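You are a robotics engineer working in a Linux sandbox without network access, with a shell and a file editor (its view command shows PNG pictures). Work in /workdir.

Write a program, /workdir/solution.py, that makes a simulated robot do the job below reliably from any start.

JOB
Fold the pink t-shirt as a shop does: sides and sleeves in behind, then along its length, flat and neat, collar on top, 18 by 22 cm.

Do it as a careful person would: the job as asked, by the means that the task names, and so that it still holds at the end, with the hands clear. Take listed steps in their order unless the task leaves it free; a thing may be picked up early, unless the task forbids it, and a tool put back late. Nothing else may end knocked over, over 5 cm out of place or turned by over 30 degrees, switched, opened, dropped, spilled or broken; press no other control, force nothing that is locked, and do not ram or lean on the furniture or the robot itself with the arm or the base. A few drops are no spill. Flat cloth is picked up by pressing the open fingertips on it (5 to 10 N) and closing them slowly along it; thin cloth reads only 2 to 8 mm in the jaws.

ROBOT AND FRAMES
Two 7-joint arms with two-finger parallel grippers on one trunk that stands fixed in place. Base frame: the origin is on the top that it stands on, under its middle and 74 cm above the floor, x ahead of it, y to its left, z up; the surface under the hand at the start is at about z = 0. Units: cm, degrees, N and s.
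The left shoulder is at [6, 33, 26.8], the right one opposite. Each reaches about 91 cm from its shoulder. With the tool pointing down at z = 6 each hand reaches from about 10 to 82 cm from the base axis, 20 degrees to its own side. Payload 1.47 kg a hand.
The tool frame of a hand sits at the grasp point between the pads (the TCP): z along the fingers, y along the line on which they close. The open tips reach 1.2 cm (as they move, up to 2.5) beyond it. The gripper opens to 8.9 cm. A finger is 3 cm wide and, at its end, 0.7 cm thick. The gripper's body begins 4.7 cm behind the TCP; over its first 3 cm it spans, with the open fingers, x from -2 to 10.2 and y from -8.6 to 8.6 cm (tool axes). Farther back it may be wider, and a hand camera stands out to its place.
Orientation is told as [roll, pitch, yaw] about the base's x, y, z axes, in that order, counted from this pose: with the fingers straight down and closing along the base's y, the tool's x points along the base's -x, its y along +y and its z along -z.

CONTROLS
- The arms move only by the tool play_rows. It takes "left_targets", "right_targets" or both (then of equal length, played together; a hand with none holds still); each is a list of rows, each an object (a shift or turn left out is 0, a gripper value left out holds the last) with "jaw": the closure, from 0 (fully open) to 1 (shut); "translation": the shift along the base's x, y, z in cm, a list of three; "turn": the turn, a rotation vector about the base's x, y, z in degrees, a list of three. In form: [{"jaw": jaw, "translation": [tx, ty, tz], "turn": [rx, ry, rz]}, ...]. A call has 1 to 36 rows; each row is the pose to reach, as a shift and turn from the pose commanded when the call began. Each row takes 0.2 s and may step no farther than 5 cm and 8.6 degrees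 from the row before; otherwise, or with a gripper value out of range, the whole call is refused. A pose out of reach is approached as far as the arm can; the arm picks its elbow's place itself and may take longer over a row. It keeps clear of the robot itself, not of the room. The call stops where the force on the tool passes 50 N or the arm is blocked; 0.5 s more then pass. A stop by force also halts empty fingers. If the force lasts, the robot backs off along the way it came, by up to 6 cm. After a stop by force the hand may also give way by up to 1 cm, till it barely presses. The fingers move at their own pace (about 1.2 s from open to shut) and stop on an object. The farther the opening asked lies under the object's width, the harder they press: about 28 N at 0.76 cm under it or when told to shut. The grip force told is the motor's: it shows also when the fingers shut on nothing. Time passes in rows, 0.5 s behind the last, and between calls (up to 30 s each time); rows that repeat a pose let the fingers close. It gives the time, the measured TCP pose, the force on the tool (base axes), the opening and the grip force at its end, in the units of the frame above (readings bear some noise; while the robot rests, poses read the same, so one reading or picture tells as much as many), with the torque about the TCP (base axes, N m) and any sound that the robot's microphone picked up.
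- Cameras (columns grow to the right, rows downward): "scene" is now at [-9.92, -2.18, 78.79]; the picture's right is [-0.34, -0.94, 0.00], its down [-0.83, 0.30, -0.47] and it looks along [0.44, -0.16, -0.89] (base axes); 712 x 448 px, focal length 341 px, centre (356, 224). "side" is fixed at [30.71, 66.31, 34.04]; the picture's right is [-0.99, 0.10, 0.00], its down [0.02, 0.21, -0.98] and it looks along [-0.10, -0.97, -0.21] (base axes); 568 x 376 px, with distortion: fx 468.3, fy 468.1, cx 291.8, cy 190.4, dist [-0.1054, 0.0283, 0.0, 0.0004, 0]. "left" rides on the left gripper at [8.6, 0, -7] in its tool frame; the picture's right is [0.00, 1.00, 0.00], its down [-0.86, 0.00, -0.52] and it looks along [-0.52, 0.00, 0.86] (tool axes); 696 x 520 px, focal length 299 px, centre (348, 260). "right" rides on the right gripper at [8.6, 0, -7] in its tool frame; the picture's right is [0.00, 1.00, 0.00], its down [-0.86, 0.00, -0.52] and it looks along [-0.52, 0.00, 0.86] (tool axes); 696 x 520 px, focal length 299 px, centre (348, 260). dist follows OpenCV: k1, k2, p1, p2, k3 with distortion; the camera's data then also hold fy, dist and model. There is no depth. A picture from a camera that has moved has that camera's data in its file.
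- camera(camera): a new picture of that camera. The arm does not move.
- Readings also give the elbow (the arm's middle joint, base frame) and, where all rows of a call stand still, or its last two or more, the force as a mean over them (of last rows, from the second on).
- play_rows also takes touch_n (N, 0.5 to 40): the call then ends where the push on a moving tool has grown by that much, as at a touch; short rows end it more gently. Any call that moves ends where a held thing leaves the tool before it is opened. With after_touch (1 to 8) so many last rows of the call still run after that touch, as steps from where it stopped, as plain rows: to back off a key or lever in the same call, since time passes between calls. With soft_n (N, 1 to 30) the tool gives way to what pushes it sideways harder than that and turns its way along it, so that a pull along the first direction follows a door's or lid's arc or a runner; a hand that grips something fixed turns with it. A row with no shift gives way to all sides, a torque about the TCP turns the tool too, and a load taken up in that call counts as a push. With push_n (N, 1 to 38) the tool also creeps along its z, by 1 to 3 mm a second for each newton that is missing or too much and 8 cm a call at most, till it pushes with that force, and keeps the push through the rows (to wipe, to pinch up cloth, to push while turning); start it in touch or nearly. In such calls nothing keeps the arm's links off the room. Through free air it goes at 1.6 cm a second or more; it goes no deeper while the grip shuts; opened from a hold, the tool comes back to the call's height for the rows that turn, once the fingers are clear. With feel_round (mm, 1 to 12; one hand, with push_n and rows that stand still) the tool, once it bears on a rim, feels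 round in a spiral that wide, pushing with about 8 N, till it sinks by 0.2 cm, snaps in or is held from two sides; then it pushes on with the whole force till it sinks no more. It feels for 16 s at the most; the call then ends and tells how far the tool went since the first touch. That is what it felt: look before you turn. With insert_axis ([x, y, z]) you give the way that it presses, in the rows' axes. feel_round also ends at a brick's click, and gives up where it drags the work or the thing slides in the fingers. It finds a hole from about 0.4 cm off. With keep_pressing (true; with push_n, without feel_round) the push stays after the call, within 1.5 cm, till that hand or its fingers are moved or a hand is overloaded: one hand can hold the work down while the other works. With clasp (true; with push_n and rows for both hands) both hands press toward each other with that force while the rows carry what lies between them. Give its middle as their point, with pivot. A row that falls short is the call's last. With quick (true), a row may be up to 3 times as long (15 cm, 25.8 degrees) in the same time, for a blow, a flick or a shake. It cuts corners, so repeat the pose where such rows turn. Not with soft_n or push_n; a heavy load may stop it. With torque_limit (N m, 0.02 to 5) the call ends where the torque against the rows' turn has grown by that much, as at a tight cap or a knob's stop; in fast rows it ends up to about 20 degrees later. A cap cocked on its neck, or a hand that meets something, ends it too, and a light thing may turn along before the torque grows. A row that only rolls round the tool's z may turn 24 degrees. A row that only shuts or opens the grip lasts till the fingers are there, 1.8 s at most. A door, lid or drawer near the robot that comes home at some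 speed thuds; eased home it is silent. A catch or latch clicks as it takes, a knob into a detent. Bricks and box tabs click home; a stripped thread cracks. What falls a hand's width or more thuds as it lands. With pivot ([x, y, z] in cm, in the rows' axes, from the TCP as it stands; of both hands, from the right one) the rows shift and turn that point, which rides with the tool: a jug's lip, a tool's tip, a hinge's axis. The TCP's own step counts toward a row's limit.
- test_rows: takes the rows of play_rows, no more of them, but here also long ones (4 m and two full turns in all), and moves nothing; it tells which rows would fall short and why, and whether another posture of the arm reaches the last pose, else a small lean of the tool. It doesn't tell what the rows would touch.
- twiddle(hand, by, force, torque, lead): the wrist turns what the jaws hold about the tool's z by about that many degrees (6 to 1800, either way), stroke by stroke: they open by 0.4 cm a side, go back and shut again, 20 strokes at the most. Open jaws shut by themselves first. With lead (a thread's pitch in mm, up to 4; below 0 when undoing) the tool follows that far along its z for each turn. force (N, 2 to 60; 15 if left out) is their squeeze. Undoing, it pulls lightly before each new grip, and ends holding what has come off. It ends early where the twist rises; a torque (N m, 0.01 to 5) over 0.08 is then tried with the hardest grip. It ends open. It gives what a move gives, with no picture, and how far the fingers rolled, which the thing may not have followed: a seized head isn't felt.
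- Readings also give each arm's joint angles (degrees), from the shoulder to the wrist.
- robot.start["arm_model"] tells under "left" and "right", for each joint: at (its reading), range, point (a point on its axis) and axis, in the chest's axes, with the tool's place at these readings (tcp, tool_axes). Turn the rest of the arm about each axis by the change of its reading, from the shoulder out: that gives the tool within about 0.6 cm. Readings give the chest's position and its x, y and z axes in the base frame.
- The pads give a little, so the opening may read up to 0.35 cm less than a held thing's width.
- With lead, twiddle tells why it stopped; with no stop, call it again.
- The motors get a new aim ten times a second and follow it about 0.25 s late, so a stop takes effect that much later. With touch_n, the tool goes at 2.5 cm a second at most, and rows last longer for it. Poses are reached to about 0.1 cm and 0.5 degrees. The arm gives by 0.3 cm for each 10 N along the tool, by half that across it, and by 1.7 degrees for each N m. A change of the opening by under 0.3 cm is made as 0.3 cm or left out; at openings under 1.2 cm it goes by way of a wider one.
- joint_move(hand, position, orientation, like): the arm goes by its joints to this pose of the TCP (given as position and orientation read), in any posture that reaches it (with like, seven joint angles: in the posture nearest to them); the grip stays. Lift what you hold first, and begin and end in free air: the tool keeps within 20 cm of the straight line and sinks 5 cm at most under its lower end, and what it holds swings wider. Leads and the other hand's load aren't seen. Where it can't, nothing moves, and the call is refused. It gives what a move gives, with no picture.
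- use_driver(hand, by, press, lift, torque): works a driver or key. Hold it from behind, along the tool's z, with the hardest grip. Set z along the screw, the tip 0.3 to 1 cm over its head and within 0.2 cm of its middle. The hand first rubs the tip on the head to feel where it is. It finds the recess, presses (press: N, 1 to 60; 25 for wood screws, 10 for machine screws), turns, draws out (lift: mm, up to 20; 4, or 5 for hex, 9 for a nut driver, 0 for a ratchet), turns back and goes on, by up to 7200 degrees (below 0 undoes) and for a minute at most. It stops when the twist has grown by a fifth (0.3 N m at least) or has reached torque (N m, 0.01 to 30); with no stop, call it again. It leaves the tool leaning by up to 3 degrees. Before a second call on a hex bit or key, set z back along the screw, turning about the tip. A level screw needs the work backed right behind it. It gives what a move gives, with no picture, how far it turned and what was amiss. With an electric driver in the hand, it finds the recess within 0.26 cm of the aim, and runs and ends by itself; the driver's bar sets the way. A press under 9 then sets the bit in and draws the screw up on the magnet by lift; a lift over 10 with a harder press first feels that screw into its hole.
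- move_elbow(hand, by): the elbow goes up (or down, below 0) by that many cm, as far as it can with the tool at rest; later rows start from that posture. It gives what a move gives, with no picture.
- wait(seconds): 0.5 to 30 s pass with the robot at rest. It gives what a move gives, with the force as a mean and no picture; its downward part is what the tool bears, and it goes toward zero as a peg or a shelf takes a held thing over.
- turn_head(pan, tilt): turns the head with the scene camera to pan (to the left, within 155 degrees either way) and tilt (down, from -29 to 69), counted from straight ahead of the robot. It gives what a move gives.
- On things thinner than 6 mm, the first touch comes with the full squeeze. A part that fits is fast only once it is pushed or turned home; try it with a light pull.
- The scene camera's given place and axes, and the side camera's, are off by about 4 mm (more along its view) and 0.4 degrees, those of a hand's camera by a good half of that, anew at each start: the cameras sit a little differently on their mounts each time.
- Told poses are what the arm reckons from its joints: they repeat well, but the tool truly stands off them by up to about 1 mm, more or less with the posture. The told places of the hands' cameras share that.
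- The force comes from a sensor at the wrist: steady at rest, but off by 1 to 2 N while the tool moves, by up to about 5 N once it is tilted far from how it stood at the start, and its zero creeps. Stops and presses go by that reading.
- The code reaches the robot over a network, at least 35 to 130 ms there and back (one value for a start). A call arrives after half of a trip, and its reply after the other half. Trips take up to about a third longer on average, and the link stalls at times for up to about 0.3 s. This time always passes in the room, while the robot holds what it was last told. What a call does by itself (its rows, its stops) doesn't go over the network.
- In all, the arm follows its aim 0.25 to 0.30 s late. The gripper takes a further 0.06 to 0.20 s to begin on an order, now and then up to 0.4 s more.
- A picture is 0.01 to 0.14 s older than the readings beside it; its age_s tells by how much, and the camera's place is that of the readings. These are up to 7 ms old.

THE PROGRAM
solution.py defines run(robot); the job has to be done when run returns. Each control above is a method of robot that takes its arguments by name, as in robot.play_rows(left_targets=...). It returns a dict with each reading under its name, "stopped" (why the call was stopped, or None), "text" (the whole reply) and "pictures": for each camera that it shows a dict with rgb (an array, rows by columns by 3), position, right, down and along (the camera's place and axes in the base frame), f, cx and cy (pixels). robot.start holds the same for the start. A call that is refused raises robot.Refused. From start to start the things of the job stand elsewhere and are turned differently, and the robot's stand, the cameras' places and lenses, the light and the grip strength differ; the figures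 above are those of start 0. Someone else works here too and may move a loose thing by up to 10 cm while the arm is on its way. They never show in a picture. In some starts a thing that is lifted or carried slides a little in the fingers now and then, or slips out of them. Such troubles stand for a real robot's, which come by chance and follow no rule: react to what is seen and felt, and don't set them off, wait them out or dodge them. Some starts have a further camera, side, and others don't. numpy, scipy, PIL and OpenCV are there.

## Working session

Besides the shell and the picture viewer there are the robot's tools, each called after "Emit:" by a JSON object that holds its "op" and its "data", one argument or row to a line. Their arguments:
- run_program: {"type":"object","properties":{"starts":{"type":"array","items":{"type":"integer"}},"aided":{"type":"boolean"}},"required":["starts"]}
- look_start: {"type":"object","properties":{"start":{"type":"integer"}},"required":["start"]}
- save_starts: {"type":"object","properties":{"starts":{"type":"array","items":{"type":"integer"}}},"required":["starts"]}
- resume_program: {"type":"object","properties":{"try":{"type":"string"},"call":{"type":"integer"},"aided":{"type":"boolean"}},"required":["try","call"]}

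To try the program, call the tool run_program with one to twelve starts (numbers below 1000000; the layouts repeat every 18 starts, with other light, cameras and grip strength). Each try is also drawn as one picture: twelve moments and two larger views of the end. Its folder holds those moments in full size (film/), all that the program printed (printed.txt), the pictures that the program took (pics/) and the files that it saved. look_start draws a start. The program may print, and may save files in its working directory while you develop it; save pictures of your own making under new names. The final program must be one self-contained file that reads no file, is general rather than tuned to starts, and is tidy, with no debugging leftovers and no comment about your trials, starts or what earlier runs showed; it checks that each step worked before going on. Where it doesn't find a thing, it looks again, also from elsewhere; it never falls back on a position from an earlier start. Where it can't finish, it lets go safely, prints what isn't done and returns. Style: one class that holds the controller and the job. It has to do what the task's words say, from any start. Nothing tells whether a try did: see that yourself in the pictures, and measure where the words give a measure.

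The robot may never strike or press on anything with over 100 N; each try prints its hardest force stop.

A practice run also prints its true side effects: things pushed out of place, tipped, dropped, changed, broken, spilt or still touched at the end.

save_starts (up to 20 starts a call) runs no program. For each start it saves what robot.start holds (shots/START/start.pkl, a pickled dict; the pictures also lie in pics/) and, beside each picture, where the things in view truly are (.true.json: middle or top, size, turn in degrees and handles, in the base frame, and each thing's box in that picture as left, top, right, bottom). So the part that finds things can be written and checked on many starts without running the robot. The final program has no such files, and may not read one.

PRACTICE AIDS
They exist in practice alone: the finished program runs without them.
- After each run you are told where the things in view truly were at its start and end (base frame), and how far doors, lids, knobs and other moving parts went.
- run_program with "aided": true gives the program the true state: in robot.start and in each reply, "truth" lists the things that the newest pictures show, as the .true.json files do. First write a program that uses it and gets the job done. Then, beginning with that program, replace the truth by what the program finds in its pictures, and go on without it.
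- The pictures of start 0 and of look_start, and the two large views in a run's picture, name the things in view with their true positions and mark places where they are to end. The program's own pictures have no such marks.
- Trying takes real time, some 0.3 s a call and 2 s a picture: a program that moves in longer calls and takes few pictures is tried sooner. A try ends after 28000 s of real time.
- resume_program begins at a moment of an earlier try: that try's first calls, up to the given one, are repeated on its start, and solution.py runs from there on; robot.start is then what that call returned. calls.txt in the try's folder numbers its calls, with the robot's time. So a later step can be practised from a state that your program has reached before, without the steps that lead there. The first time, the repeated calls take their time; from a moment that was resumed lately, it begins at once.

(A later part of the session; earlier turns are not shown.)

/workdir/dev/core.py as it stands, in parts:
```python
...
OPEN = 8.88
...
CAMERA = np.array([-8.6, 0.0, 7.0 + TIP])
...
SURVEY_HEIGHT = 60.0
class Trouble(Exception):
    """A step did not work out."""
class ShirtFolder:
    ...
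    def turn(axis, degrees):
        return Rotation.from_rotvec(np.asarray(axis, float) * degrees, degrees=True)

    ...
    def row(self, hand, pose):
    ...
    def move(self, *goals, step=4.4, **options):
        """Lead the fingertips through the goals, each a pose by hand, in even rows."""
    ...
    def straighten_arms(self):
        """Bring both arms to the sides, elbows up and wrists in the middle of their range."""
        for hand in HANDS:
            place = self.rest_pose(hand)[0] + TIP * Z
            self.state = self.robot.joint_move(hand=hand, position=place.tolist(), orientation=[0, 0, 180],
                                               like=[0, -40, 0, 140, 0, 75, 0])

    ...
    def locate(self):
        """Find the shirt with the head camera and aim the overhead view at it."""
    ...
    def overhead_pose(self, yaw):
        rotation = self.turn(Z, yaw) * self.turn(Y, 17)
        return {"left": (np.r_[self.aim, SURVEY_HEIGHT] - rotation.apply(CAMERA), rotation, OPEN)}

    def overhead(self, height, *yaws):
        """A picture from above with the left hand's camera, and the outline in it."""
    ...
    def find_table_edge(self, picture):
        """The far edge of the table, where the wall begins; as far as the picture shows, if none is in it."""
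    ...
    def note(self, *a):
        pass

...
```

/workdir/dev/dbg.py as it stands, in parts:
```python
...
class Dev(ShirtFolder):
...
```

```bash
cd /workdir && ls dev runs && cat dev/core.py
```

```text
dev:
a.py
common.py
core.py
dbg.py
e1.py
e2.py
e3.py
e4.py
e5.py
e6.py
e7.py
last.sh
lib0.py
lib1.py
mont.py
t1.py
tv.py

runs:
002_start3
003_start0
004_start0
005_start10
006_start10
007_start10
008_start10
009_start3
009_start8
"""Fold a pink t-shirt as a shop does, with two arms.

The shirt lies on its front. It is slid square to the robot, both sides are folded
in over its back, and the collar end is laid over onto the hem.

Units are cm, degrees and N. A pose is (fingertip point, rotation, opening).
A frame is (origin, angle): u runs from the middle of the hem to the collar, v to
the left.
"""
import cv2
import numpy as np
from scipy.spatial.transform import Rotation

WIDTH, LENGTH = 18.0, 22.0

HANDS = ("left", "right")
SIDE = {"left": 1, "right": -1}
OTHER = {"left": "right", "right": "left"}
OPEN = 8.88
TIP = 2.45
CAMERA = np.array([-8.6, 0.0, 7.0 + TIP])
X, Y, Z = np.eye(3)

PINK = 0.18
SURVEY_HEIGHT = 60.0


class Trouble(Exception):
    """A step did not work out."""


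class ShirtFolder:
    def __init__(self, robot):
        self.robot = robot
        self.state = robot.start
        self.bias = np.zeros(2)
        self.aim = None
        self.table_edge = np.inf
        self.frame = None
        self.seen = None
        self.half_width = None
        self.length = None

    # Geometry

    @staticmethod
    def turn(axis, degrees):
        return Rotation.from_rotvec(np.asarray(axis, float) * degrees, degrees=True)

    def to_base(self, u, v, z=0.0):
        origin, angle = self.frame
        return np.r_[origin, 0.0] + self.turn(Z, angle).apply([u, v, z])

    def heading(self, u, v):
        return self.to_base(u, v) - self.to_base(0, 0)

    def to_shirt(self, points):
        origin, angle = self.frame
        return (np.asarray(points)[..., :2] - origin) @ self.turn(Z, angle).as_matrix()[:2, :2]

    def shift_frame(self, u, v, degrees=0.0):
        self.frame = (self.to_base(u, v)[:2], self.frame[1] + degrees)

    @staticmethod
    def centroid(outline):
        m = cv2.moments(outline.astype(np.float32))
        return np.array([m["m10"], m["m01"]]) / m["m00"]

    @staticmethod
    def border(points, axis, sign, low, high):
        """The outermost coordinate along an axis, every half centimetre across it."""
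        places, values = [], []
        for place in np.arange(low, high + 0.01, 0.5):
            near = points[np.abs(points[:, 1 - axis] - place) < 0.25]
            if len(near):
                outermost = near[np.argmax(sign * near[:, axis])]
                places.append(outermost[1 - axis])
                values.append(outermost[axis])
        if len(places) < max(2, high - low):
            raise Trouble("an edge of the shirt is not where it should be")
        return np.array(places), np.array(values)

    def border_line(self, *where):
        """A border as a straight line, and how far it strays from that."""
        places, values = self.border(*where)
        line = np.poly1d(np.polyfit(places, values, 1))
        return line, np.abs(values - line(places)).max()

    # Motion

    def rotation(self, hand):
        return Rotation.from_euler("xyz", self.state[hand + "_orientation"], degrees=True)

    def tip(self, hand):
        return np.array(self.state[hand + "_position"]) - self.rotation(hand).apply(TIP * Z)

    def gap(self, hand):
        return self.state[hand + "_finger_gap"]

    def pose(self, hand):
        return self.tip(hand), self.rotation(hand), None

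    def send(self, rows, **options):
        targets = {hand + "_targets": rows[hand] for hand in rows}
        self.state = self.robot.play_rows(**targets, **options)

    def row(self, hand, pose):
        tip, rotation, opening = pose
        shift = tip + rotation.apply(TIP * Z) - self.state[hand + "_position"]
        turn = (rotation * self.rotation(hand).inv()).as_rotvec(degrees=True)
        row = {"translation": shift.tolist(), "turn": turn.tolist()}
        if opening is not None:
            row["jaw"] = float(np.clip(1 - opening / OPEN, 0, 1))
        return row

    def move(self, *goals, step=4.4, **options):
        """Lead the fingertips through the goals, each a pose by hand, in even rows."""
        last = {hand: self.pose(hand) for hand in goals[0]}
        path = []
        for goal in goals:
            shifts = {h: goal[h][0] - last[h][0] for h in last}
            turns = {h: (goal[h][1] * last[h][1].inv()).as_rotvec(degrees=True) for h in last}
            count = max(max(np.linalg.norm(shifts[h]) / step, np.linalg.norm(turns[h]) / 8) for h in last)
            count = max(1, int(np.ceil(count)))
            for share in np.arange(1, count + 1) / count:
                path.append({h: (last[h][0] + share * shifts[h], self.turn(turns[h], share) * last[h][1], goal[h][2])
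                             for h in last})
            last = goal
        for first in range(0, len(path), 36):
            part = path[first:first + 36]
            self.send({h: [self.row(h, poses[h]) for poses in part] for h in last}, **options)
            for hand, (tip, rotation, _) in part[-1].items():
                astray = np.degrees((rotation * self.rotation(hand).inv()).magnitude())
                if np.linalg.norm(tip - self.tip(hand)) > 1.2 or astray > 5:
                    raise Trouble(f"the {hand} hand fell short ({self.state['stopped'] or 'out of reach'})")

    def rest_pose(self, hand):
        return np.array([34.0, 34.0 * SIDE[hand], 25.0]), self.turn(Z, 180), OPEN

    def straighten_arms(self):
        """Bring both arms to the sides, elbows up and wrists in the middle of their range."""
        for hand in HANDS:
            place = self.rest_pose(hand)[0] + TIP * Z
            self.state = self.robot.joint_move(hand=hand, position=place.tolist(), orientation=[0, 0, 180],
                                               like=[0, -40, 0, 140, 0, 75, 0])

    def withdraw(self):
        """Raise the hands off the table and take them to the sides."""
        raised = {h: (np.maximum(self.tip(h), [-np.inf, -np.inf, 12]), self.rotation(h), None) for h in HANDS}
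        self.move(raised, {h: self.rest_pose(h) for h in HANDS})

    # Seeing

    @staticmethod
    def tints(picture):
        """How pink and how wooden each pixel is."""
        red, green, blue = cv2.split(cv2.GaussianBlur(picture["rgb"].astype(np.float32), (0, 0), 0.8))
        total = red + green + blue + 15
        return (red + blue - 2 * green) / total, (green - blue) / total

    @staticmethod
    def ground(picture, pixels, height):
        """Where the rays of these pixels meet a level plane."""
        across = (np.asarray(pixels, float) - [picture["cx"], picture["cy"]]) / picture["f"]
        rays = picture["along"] + across @ np.array([picture["right"], picture["down"]])
        reach = (height - picture["position"][2]) / np.minimum(rays[:, 2:], -1e-3)
        return (picture["position"] + reach * rays)[:, :2]

    @staticmethod
    def sample(picture, image, points):
        """The image's values at these points of the table, NaN outside the picture."""
        rays = np.concatenate([points, np.zeros_like(points[..., :1])], -1) - picture["position"]
        scale = picture["f"] / np.maximum(rays @ picture["along"], 1e-3)
        columns = picture["cx"] + scale * (rays @ picture["right"])
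        rows = picture["cy"] + scale * (rays @ picture["down"])
        return cv2.remap(image, columns.astype(np.float32), rows.astype(np.float32), cv2.INTER_LINEAR,
                         borderValue=float("nan"))

    def picture(self, camera):
        picture = dict(self.robot.camera(camera=camera)["pictures"][camera])
        for key in ("position", "right", "down", "along"):
            picture[key] = np.asarray(picture[key], float)
        return picture

    def outline(self, picture, height):
        """The outline of the shirt on the table, or None."""
        zoom = 3
        pink = cv2.resize(self.tints(picture)[0], None, fx=zoom, fy=zoom, interpolation=cv2.INTER_CUBIC)
        mask = cv2.morphologyEx((pink > PINK).astype(np.uint8), cv2.MORPH_OPEN, np.ones((3, 3)))
        contours = cv2.findContours(mask, cv2.RETR_EXTERNAL, cv2.CHAIN_APPROX_NONE)[0]
        if not contours:
            return None
        pixels = (max(contours, key=cv2.contourArea)[:, 0] + 0.5) / zoom - 0.5
        outline = self.ground(picture, pixels, height)
        return outline if 150 < cv2.contourArea(outline.astype(np.float32)) < 3000 else None

    def locate(self):
        """Find the shirt with the head camera and aim the overhead view at it."""
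        for pan, tilt in ((0, 58), (30, 58), (-30, 58), (0, 40), (0, 69)):
            self.state = self.robot.turn_head(pan=pan, tilt=tilt)
            outline = self.outline(self.picture("scene"), 0.3)
            if outline is not None:
                self.aim = np.clip(self.centroid(outline), [40, -8], [46, 15])
                return
        raise Trouble("the shirt is not to be seen")

    def overhead_pose(self, yaw):
        rotation = self.turn(Z, yaw) * self.turn(Y, 17)
        return {"left": (np.r_[self.aim, SURVEY_HEIGHT] - rotation.apply(CAMERA), rotation, OPEN)}

    def overhead(self, height, *yaws):
        """A picture from above with the left hand's camera, and the outline in it."""
        self.move(*[self.overhead_pose(yaw) for yaw in yaws], {"left": self.overhead_pose(yaws[-1])["left"]})
        picture = self.picture("left")
        outline = self.outline(picture, height)
        if outline is None:
            raise Trouble("the shirt is not to be seen from above")
        return picture, outline

    def calibrate(self):
        """Two overhead views half a turn apart err in opposite ways, which gives the camera's bias."""
        turned = self.overhead(0.3, 90, 0)[1]
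        picture, outline = self.overhead(0.3, 90, 180)
        bias = (self.centroid(outline) - self.centroid(turned)) / 2
        if np.linalg.norm(bias) > 1.5:
            raise Trouble("two views of the shirt do not agree")
        self.bias = bias
        self.seen = outline - bias
        self.find_table_edge(picture)

    def find_table_edge(self, picture):
        """The far edge of the table, where the wall begins; as far as the picture shows, if none is in it."""
        xs = np.arange(self.centroid(self.seen)[0], 90, 0.2)
        grid = np.stack(np.meshgrid(xs, self.aim[1] + np.arange(-36.0, 36.0), indexing="ij"), -1)
        pink, wood = (self.sample(picture, tint, grid + self.bias) for tint in self.tints(picture))
        shown = np.isfinite(wood).mean(1) > 0.8
        profile = np.nanmedian(np.where(pink < 0.08, wood, np.nan)[shown], 1)
        beyond = np.flatnonzero(profile < np.median(profile[:50]) - 0.035)
        self.table_edge = xs[shown][beyond[0] if len(beyond) else -1]

    def survey(self, height):
        """Look at the shirt from above; returns its outline in the shirt's frame."""
        self.seen = self.overhead(height, 180)[1] - self.bias
        return self.to_shirt(self.seen)

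    def moved(self, thickness):
        """Whether the hand cameras show the shirt away from its last outline."""
        corner = self.seen.min(0) - 20
        canvas = np.zeros((900, 900), np.uint8)
        cv2.fillPoly(canvas, [np.int32((self.seen - corner) * 8)], 1)
        outside = (cv2.distanceTransform(1 - canvas, cv2.DIST_L2, 5) - cv2.distanceTransform(canvas, cv2.DIST_L2, 5)) / 8
        pixels = np.mgrid[2:696:4, 2:290:4].reshape(2, -1).T
        for hand in HANDS:
            picture = self.picture(hand)
            pink, wood = (tint[pixels[:, 1], pixels[:, 0]] for tint in self.tints(picture))
            low, high = (self.ground(picture, pixels, z) for z in (0.0, thickness))
            near = np.linalg.norm(low - picture["position"][:2], axis=1) < 1.3 * picture["position"][2]
            low, high = (outside[tuple(np.clip(np.int32((p - corner) * 8), 0, 899).T[::-1])] for p in (low, high))
            wrong = ((pink > 0.28) & (np.minimum(low, high) > 1.0)) | ((pink < 0.08) & (wood > 0.04) & (low < -1.0))
            self.note("moved", hand, (wrong & near).sum())
            if (wrong & near).sum() > 40:
                return True
        return False

    def note(self, *a):
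        pass

    # Measuring

    def measure_open_shirt(self):
        """Set the frame and the shirt's size from its outline, which is symmetric while it lies open."""
        centre = self.centroid(self.seen)
        polygon = self.seen[::6].astype(np.float32)
        probes = self.seen[::len(self.seen) // 80] - centre

        def asymmetry(angle):
            axis = self.turn(Z, angle).apply(X)[:2]
            mirrored = centre + 2 * np.outer(probes @ axis, axis) - probes
            return np.abs([cv2.pointPolygonTest(polygon, tuple(p), True) for p in mirrored.tolist()])

        self.frame = (centre, min(np.arange(-90.0, 90.0), key=lambda angle: asymmetry(angle).mean()))
        points = self.to_shirt(self.seen)
        if points[np.argmax(np.abs(points[:, 1])), 0] < 0:
            self.shift_frame(0, 0, -180 if self.frame[1] > 0 else 180)
        self.shift_frame(self.to_shirt(self.seen)[:, 0].min(), 0)
        points = self.to_shirt(self.seen)
        self.length = points[:, 0].max()
        left, right = (self.border_line(points, 1, side, 2, 0.5 * self.length)[0] for side in (1, -1))
        middle = (left + right) / 2
        self.half_width = (left - right)(0.25 * self.length) / 2
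        self.shift_frame(0, middle(0), np.degrees(middle[1]))
        self.shift_frame(self.border_line(self.to_shirt(self.seen), 0, -1, -WIDTH / 2, WIDTH / 2)[0](0), 0)
        points = self.to_shirt(self.seen)
        self.length = points[:, 0].max()
        self.note("open", self.frame, self.half_width, self.length, asymmetry(self.frame[1]).max())
        return asymmetry(self.frame[1]).max() < 2.0 and np.abs(points[:, 1]).max() > self.half_width + 4

    def follow_open_side(self, side):
        """Set the frame anew by the hem and by a side that is not folded yet."""
        edge = self.border_line(self.to_shirt(self.seen), 1, side, 2, 0.5 * self.length)[0]
        self.shift_frame(0, edge(0) - side * self.half_width, np.degrees(edge[1]))
        self.shift_frame(self.border_line(self.to_shirt(self.seen), 0, -1, -6, 6)[0](0), 0)

    def cuff(self, side):
        """The upper end of a sleeve's cuff, and the way from there to its lower end."""
        points = self.to_shirt(self.seen) * [1, side]
        sleeve = points[points[:, 1] > self.half_width + 1.5]
        if len(sleeve) < 50:
            raise Trouble("a sleeve does not lie open")
        upper, lower = sleeve[np.argmax(sleeve @ [0.25, 1])], sleeve[np.argmax(sleeve @ [-1, 0.25])]
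        return upper * [1, side], (lower - upper) * [1, side] / np.linalg.norm(lower - upper)

    # Handling

    def approach(self, poses, thickness):
        """Bring the fingertips just over the shirt and see that it still lies as it did."""
        self.move(*[{h: (tip + rise * Z, rotation, opening) for h, (tip, rotation, opening) in poses.items()}
                    for rise in (12.0, thickness + 2.5)])
        if self.moved(thickness):
            raise Trouble("the shirt has been moved")

    def press(self, poses, force):
        self.move({h: (tip + 0.3 * Z, rotation, opening) for h, (tip, rotation, opening) in poses.items()}, step=2.0)
        self.send({hand: [{}] * 4 for hand in poses}, push_n=force)

    def slide(self, shift, degrees, reach, centre, thickness):
        """Press on the shirt with both hands, and shift it and turn it about a point."""
        def poses(share, heights):
            about = self.turn(Z, degrees * (share - 0.5))
            return {h: (np.r_[centre + share * shift, heights[h]] + about.apply(SIDE[h] * reach * Y),
                        about * self.turn(Z, -90 * SIDE[h]), OPEN) for h in HANDS}

        start = poses(0, dict.fromkeys(HANDS, -1.0))
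        self.approach(start, thickness)
        self.press(start, 4)
        heights = {hand: self.tip(hand)[2] for hand in HANDS}
        self.move(*[poses(share, heights) for share in (0.25, 0.5, 0.75, 1)], step=1.6, push_n=4)
        self.withdraw()

    def pinch(self, grips, thickness, force):
        """Pinch up cloth. A grip is the inner pad's place, the way to the outer pad, the rotation and the opening.

        The hand follows the outer finger's travel by half, so the inner finger stays put and the shirt with it.
        """
        poses = {h: (place + outward * opening / 2, rotation, opening)
                 for h, (place, outward, rotation, opening) in grips.items()}
        self.approach(poses, thickness)
        self.press(poses, force)
        rows = {}
        for hand, (_, outward, _, opening) in grips.items():
            openings = np.r_[np.linspace(opening, 1.25, 4)[1:], 0, 0]
            rows[hand] = [{"jaw": float(1 - gap / OPEN), "translation": (outward * (max(gap, 0.4) - opening) / 2).tolist()}
                          for gap in openings]
        self.send(rows, push_n=force)

    # The job

    def square_up(self):
        """Slide the open shirt in front of the robot, with room for the hands at the wall."""
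        for _ in range(8):
            if not self.measure_open_shirt():
                raise Trouble("the shirt does not lie open")
            centre = self.to_base(self.length / 2, 0)[:2]
            goal = np.array([min(20.0, self.table_edge - self.length - 5.5) + self.length / 2, 0.0])
            self.aim = np.array([goal[0] + 1, 0.0])
            if np.linalg.norm(goal - centre) < 1.2 and abs(self.frame[1]) < 2.5:
                return
            self.move({"left": self.rest_pose("left")})
            self.slide(goal - centre, np.clip(-self.frame[1], -45, 45), self.half_width - 4.5, centre, 0.6)
            self.survey(0.3)
        raise Trouble("the shirt does not follow the hands")

    def fold_side(self, near, line):
        """Fold one side in over the back along a line v(u): the near hand takes the cuff, the other the side seam."""
        side, far = SIDE[near], OTHER[near]
        points = self.to_shirt(self.seen)
        seam = self.border_line(points, 1, side, 2, 8)[0]
        corner, along_cuff = self.cuff(side)
        across_cuff = side * np.array([along_cuff[1], -along_cuff[0]])
        P = self.P
        spots = {far: (np.array([P['hu'], seam(P['hu']) - side * (P['hw'] + P['hi'])]), np.array([0.0, side]), P['hw']),
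                 near: (corner + P['su'] * along_cuff - (P['sw'] + P['si']) * across_cuff, across_cuff, P['sw'])}
        slants = {h: side * np.degrees(np.arcsin(-outward[0])) for h, (_, outward, _) in spots.items()}
        facing = self.frame[1] + 180
        self.move({"left": self.rest_pose("left")})
        self.pinch({h: (self.to_base(*spot, 0.25), self.heading(*outward), self.turn(Z, facing + slants[h]), opening)
                    for h, (spot, outward, opening) in spots.items()}, 0.6, 7)
        self.shots("left", "right")

        slack = {far: P['hs'], near: P['ss']}
        rise = {far: P['hz'], near: P['sz']}

        def arc(share):
            poses = {}
            for hand, (spot, _, _) in spots.items():
                radius = abs(spot[1] - line(spot[0]))
                end = np.array([spot[0] + 2 * line[1] * side * radius, spot[1] - 2 * side * radius + side * slack[hand][1]])
                end[0] += slack[hand][0]
                u, v = spot + (end - spot) * (1 - np.cos(np.pi * share)) / 2
                z = 0.3 + 0.72 * radius * np.sin(np.pi * share) + rise[hand] * share
                poses[hand] = (self.to_base(u, v, z), self.turn(Z, facing + slants[hand] * (1 - 2 * share)), None)
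            return poses

        self.move(*[arc(share) for share in np.arange(1, 3) / 12])
        self.move(*[arc(share) for share in np.arange(3, 13) / 12])
        self.shots("left", "right")
        laid = arc(1)
        self.move({h: (tip, rotation, 5.0) for h, (tip, rotation, _) in laid.items()})
        strokes = {h: self.heading(outward[0], -outward[1]) for h, (_, outward, _) in spots.items()}
        ends = {far: (P['hl'], P['hz2']), near: (P['sl'], P['sz2'])}
        self.move(*[{h: (tip * [1, 1, 0] + strokes[h] * (1 + (ends[h][0] - 1) * k) + ends[h][1] * Z, rotation, None)
                     for h, (tip, rotation, _) in laid.items()} for k in (0, 1)], step=1.5)
        self.shots("left", "right")
        self.withdraw()

    def shots(self, *cams):
        pass
```

```bash
cd /workdir && cat dev/dbg.py dev/e7.py dev/last.sh dev/mont.py dev/tv.py dev/common.py
```

```text
import time
class Dev(ShirtFolder):
    P=dict(hu=3.5,hw=2.5,hi=0.3,su=4.6,sw=2.4,si=0.6,hs=(0,1.0),ss=(0.8,1.8),hz=1.3,sz=1.6,hl=6,hz2=1.1,sl=7,sz2=1.4)
    quiet=False
    def __init__(s,robot):
        super().__init__(robot); s.t0=time.time(); s.truth=(robot.start.get('truth') or [None])[0]
    def note(s,*a):
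        with np.printoptions(precision=2,suppress=True): print('  *',*[round(float(x),2) if isinstance(x,(float,np.floating)) else x for x in a])
    def send(s,rows,**o):
        import inspect
        super().send(rows,**o); st=s.state
        tag=[f.function for f in inspect.stack()[1:5] if f.function not in ('move','send','<module>')][0]
        if tag in ('withdraw','overhead') and not st['stopped']: return
        print(f"[{tag}] t={st['clock']} real={time.time()-s.t0:.0f} {st['stopped'] or ''}",end='')
        for h in rows:
            with np.printoptions(suppress=True): print(' |',h[0],np.round(s.tip(h),1),'Fz',st[h+'_ft_force'][2],'gap',st[h+'_finger_gap'],'g',st[h+'_grasp_force'],end='')
        print()
        extra=[l for l in st['text'].split('\n') if 'out of reach' in l or l.startswith(('sound','note'))]
        if extra: print('    >>',extra,[np.round(st[h+'_joint angles']) for h in HANDS])
    def shots(s,*cams):
        if s.quiet: return
        for c in cams:
            try: r=s.robot.camera(camera=c)
            except s.robot.Refused: pass
    def picture(s,camera):
        r=s.robot.camera(camera=camera)
        if r.get('truth'): s.truth=r['truth'][0]
        p=dict(r['pictures'][camera])
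        for key in ("position", "right", "down", "along"): p[key]=np.asarray(p[key],float)
        return p
    def tell(s):
        t=s.truth
        if t: s.note('truth',np.round(s.to_shirt(np.array(t['own_corners'])),1).tolist(),np.round(s.to_shirt(np.array(t['neck'])),1),'z',[c[2] for c in t['own_corners']],t['neck'][2],t['top_z'],t['lies_open'])
    def profile(s,hi=42):
        p=s.to_shirt(s.seen)
        for sd in (1,-1):
            u,v=s.border(p,1,sd,1,hi); s.note('side',sd,np.interp(np.arange(1,hi+1,4),u,v).round(1))
        s.note('top',s.border(p,0,1,-8,8)[1][::4].round(1),'hem',s.border(p,0,-1,-8,8)[1][::4].round(1))
def run(robot):
    s=Dev(robot)
    s.straighten_arms(); s.locate(); s.calibrate(); s.note('bias',s.bias,'edge',s.table_edge); s.measure_open_shirt(); s.tell()
    s.square_up(); s.tell()
    s.fold_side('left',np.poly1d([0,9.0]))
    s.survey(0.6); s.follow_open_side(-1); s.note(s.frame); s.tell(); s.profile()
    s.fold_side('right',np.poly1d([0,-9.0]))
    s.survey(0.6); s.tell(); s.profile()
    s.move({"left": s.rest_pose("left")})
#!/bin/bash
d=$(ls -d /workdir/runs/* | tail -1); date; echo $d; cut -c1-${1:-220} $d/printed.txt; ls $d/pics/*.png | xargs -n1 basename | tr '\n' ' '
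import sys,glob,cv2,numpy as np,os
# usage: mont.py rundir cols width name-patterns...
d=sys.argv[1]; cols=int(sys.argv[2]); w=int(sys.argv[3])
fs=[]
for p in sys.argv[4:]:
    fs+=sorted(glob.glob(f'{d}/pics/{p}.png')) or sorted(glob.glob(f'{d}/{p}.png'))
ims=[]
for f in fs:
    im=cv2.imread(f); im=cv2.resize(im,(w,int(w*im.shape[0]/im.shape[1])),interpolation=cv2.INTER_AREA if w<im.shape[1] else cv2.INTER_CUBIC)
    cv2.putText(im,os.path.basename(f)[:-4],(5,18),0,.6,(0,255,255),2); ims.append(im)
H=max(i.shape[0] for i in ims)
ims=[np.pad(i,((0,H-i.shape[0]),(0,0),(0,0))) for i in ims]
while len(ims)%cols: ims.append(np.zeros_like(ims[0]))
cv2.imwrite('/workdir/m0.png',np.vstack([np.hstack(ims[i:i+cols]) for i in range(0,len(ims),cols)]))
import sys,glob,os; sys.path.insert(0,'/workdir/dev')
from common import *
# tv.py rundir ox oy ang umax z names...
d=sys.argv[1]; ox,oy,ang,um,z=map(float,sys.argv[2:7]); ims=[]; s=14 if um>35 else 20
for n in sys.argv[7:]:
  for f in sorted(glob.glob(f'{d}/pics/{n}.png')):
    p=loadpic(f); im=top(p,(ox,oy),np.radians(ang),(-4,um),(-14,14),s=s,z=z)[:,:,::-1].copy()
    for u in range(0,int(um),5): y=int((um-u)*s); cv2.line(im,(0,y),(10,y),(255,255,255)); cv2.putText(im,str(u),(12,y+4),0,.4,(255,255,255))
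    for v in (-9,0,9):
        for y in range(0,im.shape[0],14): cv2.line(im,((14-v)*s,y),((14-v)*s,y+3),(255,255,0))
    cv2.putText(im,os.path.basename(f)[:-4],(40,18),0,.6,(0,255,255),2); ims.append(im)
cv2.imwrite('/workdir/m1.png',np.hstack(ims))
import pickle, json, numpy as np, cv2
def load(i):
    d=pickle.load(open(f'/workdir/shots/{i}/start.pkl','rb'))
    t=json.load(open(f'/workdir/shots/{i}/pics/000_scene.true.json'))['things'][0]
    return d,t
def proj(p,P):
    d=P-np.array(p['position'])
    z=d@np.array(p['along']); x=d@np.array(p['right'])/z; y=d@np.array(p['down'])/z
    if 'dist' in p:
        k1,k2,p1,p2,k3=p['dist']; r2=x*x+y*y; s=1+k1*r2+k2*r2**2+k3*r2**3
        x,y=x*s+2*p1*x*y+p2*(r2+2*x*x), y*s+p1*(r2+2*y*y)+2*p2*x*y
    return p['cx']+p['f']*x, p['cy']+p.get('fy',p['f'])*y, z
def top(p,c,ang,ru=(-28,28),rv=(-30,30),s=14,z=0.3):
    # image: up = +u (collar), left = +v
    u=np.arange(ru[1],ru[0],-1/s); v=np.arange(rv[1],rv[0],-1/s)
    V,U=np.meshgrid(v,u)
    a=np.array([np.cos(ang),np.sin(ang)]); b=np.array([-a[1],a[0]])
    P=np.dstack([c[0]+U*a[0]+V*b[0],c[1]+U*a[1]+V*b[1],np.full_like(U,z)])
    x,y,zz=proj(p,P); x[zz<0]=-1
    return cv2.remap(p['rgb'],x.astype('f4'),y.astype('f4'),cv2.INTER_CUBIC)
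def loadpic(path):
    p=json.load(open(path.replace('.png','.json')))
    p['rgb']=cv2.imread(path)[:,:,::-1].copy(); return p
```

Emit:
{"op": "run_program", "data": {
  "starts": [3,10],
  "aided": true
}}

```text
start 3: the program crashed; ended at 14 s after 5 calls; force stops 0; side effects: none; picture: runs/010_start3/film.png
truly, at the start (base frame, cm): pink t-shirt middle [30.7, 7.2, 0.2], its own corners (two of the hem, then the upper outer ends) [[16.6, -17.6, 0.2], [2.7, 12.6, 0.2], [30.5, 34.9, 0.3], [51.6, -11.0, 0.2]], the middle of its top edge [49.1, 15.6, 0.2], 100% lying open
truly, at the end (base frame, cm): pink t-shirt middle [30.7, 7.2, 0.2], its own corners (two of the hem, then the upper outer ends) [[16.6, -17.6, 0.2], [2.7, 12.6, 0.2], [30.5, 34.9, 0.3], [51.6, -11.0, 0.2]], the middle of its top edge [49.1, 15.6, 0.2], 100% lying open
Traceback (most recent call last):
  File "solution.py", line 460, in run
    s.straighten_arms(); s.locate(); s.calibrate(); s.note('bias',s.bias,'edge',s.table_edge); s.measure_open_shirt(); s.tell()
                                     ~~~~~~~~~~~^^
  File "solution.py", line 222, in calibrate
    turned = self.overhead(0.3, 90, 0)[1]
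             ~~~~~~~~~~~~~^^^^^^^^^^^^
  File "solution.py", line 213, in overhead
    self.move(*[self.overhead_pose(yaw) for yaw in yaws], {"left": self.overhead_pose(yaws[-1])["left"]})
    ~~~~~~~~~^^^^^^^^^^^^^^^^^^^^^^^^^^^^^^^^^^^^^^^^^^^^^^^^^^^^^^^^^^^^^^^^^^^^^^^^^^^^^^^^^^^^^^^^^^^^
  File "solution.py", line 135, in move
    raise Trouble(f"the {hand} hand fell short ({self.state['stopped'] or 'out of reach'})")
<run_path>.Trouble: the left hand fell short (out of reach)

start 10: the program crashed; ended at 13 s after 5 calls; force stops 0; side effects: none; picture: runs/010_start10/film.png
truly, at the start (base frame, cm): pink t-shirt middle [42.1, 2.0, 0.2], its own corners (two of the hem, then the upper outer ends) [[19.2, -14.9, 0.2], [18.8, 18.4, 0.2], [53.3, 27.4, 0.3], [53.8, -23.0, 0.2]], the middle of its top edge [62.4, 2.3, 0.2], 100% lying open
truly, at the end (base frame, cm): pink t-shirt middle [42.1, 2.0, 0.2], its own corners (two of the hem, then the upper outer ends) [[19.2, -14.9, 0.2], [18.8, 18.4, 0.2], [53.3, 27.4, 0.3], [53.8, -23.0, 0.2]], the middle of its top edge [62.4, 2.3, 0.2], 100% lying open
Traceback (most recent call last):
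  File "solution.py", line 460, in run
    s.straighten_arms(); s.locate(); s.calibrate(); s.note('bias',s.bias,'edge',s.table_edge); s.measure_open_shirt(); s.tell()
                                     ~~~~~~~~~~~^^
  File "solution.py", line 222, in calibrate
    turned = self.overhead(0.3, 90, 0)[1]
             ~~~~~~~~~~~~~^^^^^^^^^^^^
  File "solution.py", line 213, in overhead
    self.move(*[self.overhead_pose(yaw) for yaw in yaws], {"left": self.overhead_pose(yaws[-1])["left"]})
    ~~~~~~~~~^^^^^^^^^^^^^^^^^^^^^^^^^^^^^^^^^^^^^^^^^^^^^^^^^^^^^^^^^^^^^^^^^^^^^^^^^^^^^^^^^^^^^^^^^^^^
  File "solution.py", line 135, in move
    raise Trouble(f"the {hand} hand fell short ({self.state['stopped'] or 'out of reach'})")
<run_path>.Trouble: the left hand fell short (out of reach)
```

```bash
cd /workdir && cat runs/010_start3/calls.txt | cut -c1-600; cat runs/010_start3/printed.txt | head -30; cat dev/e6.py | head -60; grep -n "def over\|def survey\|def calib" -A25 dev/lib1.py | head -100
```

```text
1 4.0 s joint_move
2 7.6 s joint_move
3 8.9 s turn_head
4 9.0 s camera
5 14.2 s play_rows
Traceback (most recent call last):
  File "solution.py", line 460, in run
    s.straighten_arms(); s.locate(); s.calibrate(); s.note('bias',s.bias,'edge',s.table_edge); s.measure_open_shirt(); s.tell()
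                                     ~~~~~~~~~~~^^
  File "solution.py", line 222, in calibrate
    turned = self.overhead(0.3, 90, 0)[1]
             ~~~~~~~~~~~~~^^^^^^^^^^^^
  File "solution.py", line 213, in overhead
    self.move(*[self.overhead_pose(yaw) for yaw in yaws], {"left": self.overhead_pose(yaws[-1])["left"]})
    ~~~~~~~~~^^^^^^^^^^^^^^^^^^^^^^^^^^^^^^^^^^^^^^^^^^^^^^^^^^^^^^^^^^^^^^^^^^^^^^^^^^^^^^^^^^^^^^^^^^^^
  File "solution.py", line 135, in move
    raise Trouble(f"the {hand} hand fell short ({self.state['stopped'] or 'out of reach'})")
<run_path>.Trouble: the left hand fell short (out of reach)
def frame(t):
    oc=np.array(t['own_corners'])[:,:2]; h=(oc[0]+oc[1])/2; n=np.array(t['neck'][:2])
    return Fr(h,np.degrees(np.arctan2(*(n-h)[::-1])))
def survey(b,h,c):
    R=rax([0,1,0],-17)*rz(180)
    cam=np.array([c[0],c[1],56.]); tip=cam-R.apply([-8.6,0,7+TIP])
    b.go({h:(tip,R,8.88)},step=4.8,tag='survey'); b.shot(h)
    b.go({h:([34,SIGN[h]*34,25],rz(180))},step=4.8)
def run(robot):
    b=Base(robot); f=frame(b.truth)
    b.home()
    survey(b,'left',f(22,0))
    g=Fr((17 if f.o[0]<15 else 21,0),0)
    def at(fr,z): return {h:(fr(24,SIGN[h]*12.5,z),rz(fr.ang+90*(-SIGN[h])),8.88) for h in HANDS}
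    b.go(at(f,14),at(f,-0.5),tag='hover')
    b.play({h:[{}]*4 for h in HANDS},'press',push_n=4)
    z=b.tip('left')[2]
    N=int(max(np.linalg.norm(at(f,0)[h][0]-at(g,0)[h][0]) for h in HANDS)/1.2)+1
    c0,c1=f(22,0),g(22,0); path={h:[] for h in HANDS}
    for i in range(1,N+1):
        s=i/N; a=f.ang*(1-s); fr=Fr(c0+(c1-c0)*s-rz(a).apply([22,0,0]),a)
        for h in HANDS: path[h].append(at(fr,b.tip(h)[2])[h][:2])
    b.follow(path,'drag',push_n=4); b.shot('side')
    b.park(); b.shot('scene','side')
    survey(b,'right',g(22,0))
```

```bash
cd /workdir && cat > dev/e8.py <<'EOF'
def run(robot):
    s=Dev(robot); s.straighten_arms(); s.locate(); print(s.aim)
    import itertools
    g=globals()
    for H in (60,56,52):
      g['SURVEY_HEIGHT']=H
      for aim in ((40,-8),(40,0),(40,15),(46,15),(46,0),(46,-8)):
        s.aim=np.array(aim,float)
        out=[]
        for yaws in ((180,),(90,),(90,0),(135,),(225,),(270,)):
            rows=[s.row('left',s.overhead_pose(y)['left']) for y in yaws]
            t=robot.test_rows(left_targets=rows)['text']
            out.append((yaws, 'ok' if 'short' not in t or 'no row' in t.lower() else 'X'))
            if H==60 and aim==(40,0): print(yaws,t[:400])
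        print(H,aim,out)
EOF
cat dev/core.py dev/dbg.py dev/e8.py > solution.py
```

```text
(no output)
```

Emit:
{"op": "run_program", "data": {
  "starts": [10],
  "aided": true
}}

```text
start 10: the program ran to its end; ended at 21 s after 112 calls; force stops 0; side effects: none; picture: runs/011_start10/film.png
truly, at the start (base frame, cm): pink t-shirt middle [42.1, 2.0, 0.2], its own corners (two of the hem, then the upper outer ends) [[19.2, -14.9, 0.2], [18.8, 18.4, 0.2], [53.3, 27.4, 0.3], [53.8, -23.0, 0.2]], the middle of its top edge [62.4, 2.3, 0.2], 100% lying open
truly, at the end (base frame, cm): pink t-shirt middle [42.1, 2.0, 0.2], its own corners (two of the hem, then the upper outer ends) [[19.2, -14.9, 0.2], [18.8, 18.4, 0.2], [53.3, 27.4, 0.3], [53.8, -23.0, 0.2]], the middle of its top edge [62.4, 2.3, 0.2], 100% lying open
(180,), 'ok'), ((90,), 'ok'), ((90, 0), 'X'), ((135,), 'ok'), ((225,), 'X'), ((270,), 'X')]
(180,) every row is in reach
(90,) every row is in reach
(90, 0) left hand would fall short: row 2 (row 2: the arm is stretched; short by 3.6 cm and 37.0 degrees; no clear posture reaches the last pose from here; it does with the tool turned by [-20.0, -21.0, 6.0] degrees about the base axes)
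(135,) every row is in reach
(225,) every row is in reach
(270,) left hand would fall short: row 1 (row 1: the arm is stretched; short by 5.3 cm and 10.0 degrees; no clear posture reaches the last pose from here; it does with the tool turned by [-21.0, -20.0, -6.0] degrees about the base axes)
60 (40, 0) [((180,), 'ok'), ((90,), 'ok'), ((90, 0), 'X'), ((135,), 'ok'), ((225,), 'ok'), ((270,), 'X')]
60 (40, 15) [((180,), 'ok'), ((90,), 'ok'), ((90, 0), 'X'), ((135,), 'ok'), ((225,), 'ok'), ((270,), 'ok')]
60 (46, 15) [((180,), 'ok'), ((90,), 'ok'), ((90, 0), 'X'), ((135,), 'ok'), ((225,), 'ok'), ((270,), 'X')]
60 (46, 0) [((180,), 'ok'), ((90,), 'ok'), ((90, 0), 'X'), ((135,), 'ok'), ((225,), 'X'), ((270,), 'X')]
60 (46, -8) [((180,), 'ok'), ((90,), 'ok'), ((90, 0), 'X'), ((135,), 'ok'), ((225,), 'X'), ((270,), 'X')]
56 (40, -8) [((180,), 'ok'), ((90,), 'ok'), ((90, 0), 'X'), ((135,), 'ok'), ((225,), 'X'), ((270,), 'X')]
56 (40, 0) [((180,), 'ok'), ((90,), 'ok'), ((90, 0), 'X'), ((135,), 'ok'), ((225,), 'ok'), ((270,), 'X')]
56 (40, 15) [((180,), 'ok'), ((90,), 'ok'), ((90, 0), 'ok'), ((135,), 'ok'), ((225,), 'ok'), ((270,), 'ok')]
56 (46, 15) [((180,), 'ok'), ((90,), 'ok'), ((90, 0), 'X'), ((135,), 'ok'), ((225,), 'ok'), ((270,), 'ok')]
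56 (46, 0) [((180,), 'ok'), ((90,), 'ok'), ((90, 0), 'X'), ((135,), 'ok'), ((225,), 'ok'), ((270,), 'X')]
56 (46, -8) [((180,), 'ok'), ((90,), 'ok'), ((90, 0), 'X'), ((135,), 'ok'), ((225,), 'X'), ((270,), 'X')]
52 (40, -8) [((180,), 'ok'), ((90,), 'ok'), ((90, 0), 'X'), ((135,), 'ok'), ((225,), 'ok'), ((270,), 'X')]
52 (40, 0) [((180,), 'ok'), ((90,), 'ok'), ((90, 0), 'ok'), ((135,), 'ok'), ((225,), 'ok'), ((270,), 'ok')]
52 (40, 15) [((180,), 'ok'), ((90,), 'ok'), ((90, 0), 'ok'), ((135,), 'ok'), ((225,), 'ok'), ((270,), 'ok')]
52 (46, 15) [((180,), 'ok'), ((90,), 'ok'), ((90, 0), 'ok'), ((135,), 'ok'), ((225,), 'ok'), ((270,), 'ok')]
52 (46, 0) [((180,), 'ok'), ((90,), 'ok'), ((90, 0), 'X'), ((135,), 'ok'), ((225,), 'ok'), ((270,), 'X')]
52 (46, -8) [((180,), 'ok'), ((90,), 'ok'), ((90, 0), 'X'), ((135,), 'ok'), ((225,), 'ok'), ((270,), 'X')]
```

```bash
cd /workdir && python3 - <<'EOF'
s=open('dev/core.py').read()
old=s[s.index('    def overhead_pose(self, yaw):'):s.index('    def find_table_edge')]
new='''    def overhead(self, height, yaw=180):
        """A picture from above with the left hand's camera, and the outline in it."""
        rotation = self.turn(Z, yaw) * self.turn(Y, 17)
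        view = {"left": (np.r_[self.aim, SURVEY_HEIGHT] - rotation.apply(CAMERA), rotation, OPEN)}
        self.move(view, view)
        picture = self.picture("left")
        outline = self.outline(picture, height)
        if outline is None:
            raise Trouble("the shirt is not to be seen from above")
        return picture, outline

    def calibrate(self):
        """The camera's error turns with the hand, so two views a quarter turn apart tell it."""
        turned = self.overhead(0.3, 90)[1]
        picture, outline = self.overhead(0.3)
        fit = least_squares(lambda shift: self.depths(outline, turned[::40] + shift), [0.0, 0.0],
                            jac="3-point", loss="cauchy", f_scale=0.3)
        if np.median(np.abs(fit.fun)) > 0.3 or np.linalg.norm(fit.x) > 2:
            raise Trouble("two views of the shirt do not agree")
        self.bias = (fit.x + [fit.x[1], -fit.x[0]]) / 2
        self.note("cal", fit.x, np.median(np.abs(fit.fun)))
        self.seen = outline - self.bias
        self.find_table_edge(picture)

'''
s=s.replace(old,new)
s=s.replace("self.overhead(height, 180)[1]","self.overhead(height)[1]")
s=s.replace("from scipy.spatial.transform import Rotation","from scipy.optimize import least_squares\nfrom scipy.spatial.transform import Rotation")
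s=s.replace('''    @staticmethod
    def border(points''','''    @staticmethod
    def depths(outline, points):
        """How far each point lies inside an outline; below zero outside it."""
        polygon = outline[::6].astype(np.float32)
        return np.array([cv2.pointPolygonTest(polygon, tuple(point), True) for point in points.tolist()])

    @staticmethod
    def border(points''')
s=s.replace('''        polygon = self.seen[::6].astype(np.float32)
        probes''','''        probes''')
s=s.replace('''            mirrored = centre + 2 * np.outer(probes @ axis, axis) - probes
            return np.abs([cv2.pointPolygonTest(polygon, tuple(p), True) for p in mirrored.tolist()])
''','''            return np.abs(self.depths(self.seen, centre + 2 * np.outer(probes @ axis, axis) - probes))
''')
# float32 test points: least_squares needs a coarse step
s=s.replace('''        fit = least_squares(lambda shift: self.depths(outline, turned[::40] + shift), [0.0, 0.0],
                            jac="3-point", loss="cauchy", f_scale=0.3)
        if np.median(np.abs(fit.fun)) > 0.3 or np.linalg.norm(fit.x) > 2:
            raise Trouble("two views of the shirt do not agree")
        self.bias = (fit.x + [fit.x[1], -fit.x[0]]) / 2
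        self.note("cal", fit.x, np.median(np.abs(fit.fun)))
''','''        fit = minimize(lambda shift: np.minimum(self.depths(outline, turned[::30] + shift) ** 2, 0.5).mean(), [0, 0],
                       method="Nelder-Mead", options={"initial_simplex": [[0, 0], [0.5, 0], [0, 0.5]], "xatol": 0.01})
        if fit.fun > 0.2:
            raise Trouble("two views of the shirt do not agree")
        self.bias = (fit.x + [fit.x[1], -fit.x[0]]) / 2
        self.note("cal", fit.x, fit.fun)
''').replace("import least_squares","import minimize")
open('dev/core.py','w').write(s)
EOF
cat dev/core.py dev/dbg.py dev/e7.py > solution.py; python3 -c "import ast;ast.parse(open('solution.py').read())"
```

```text
(no output)
```

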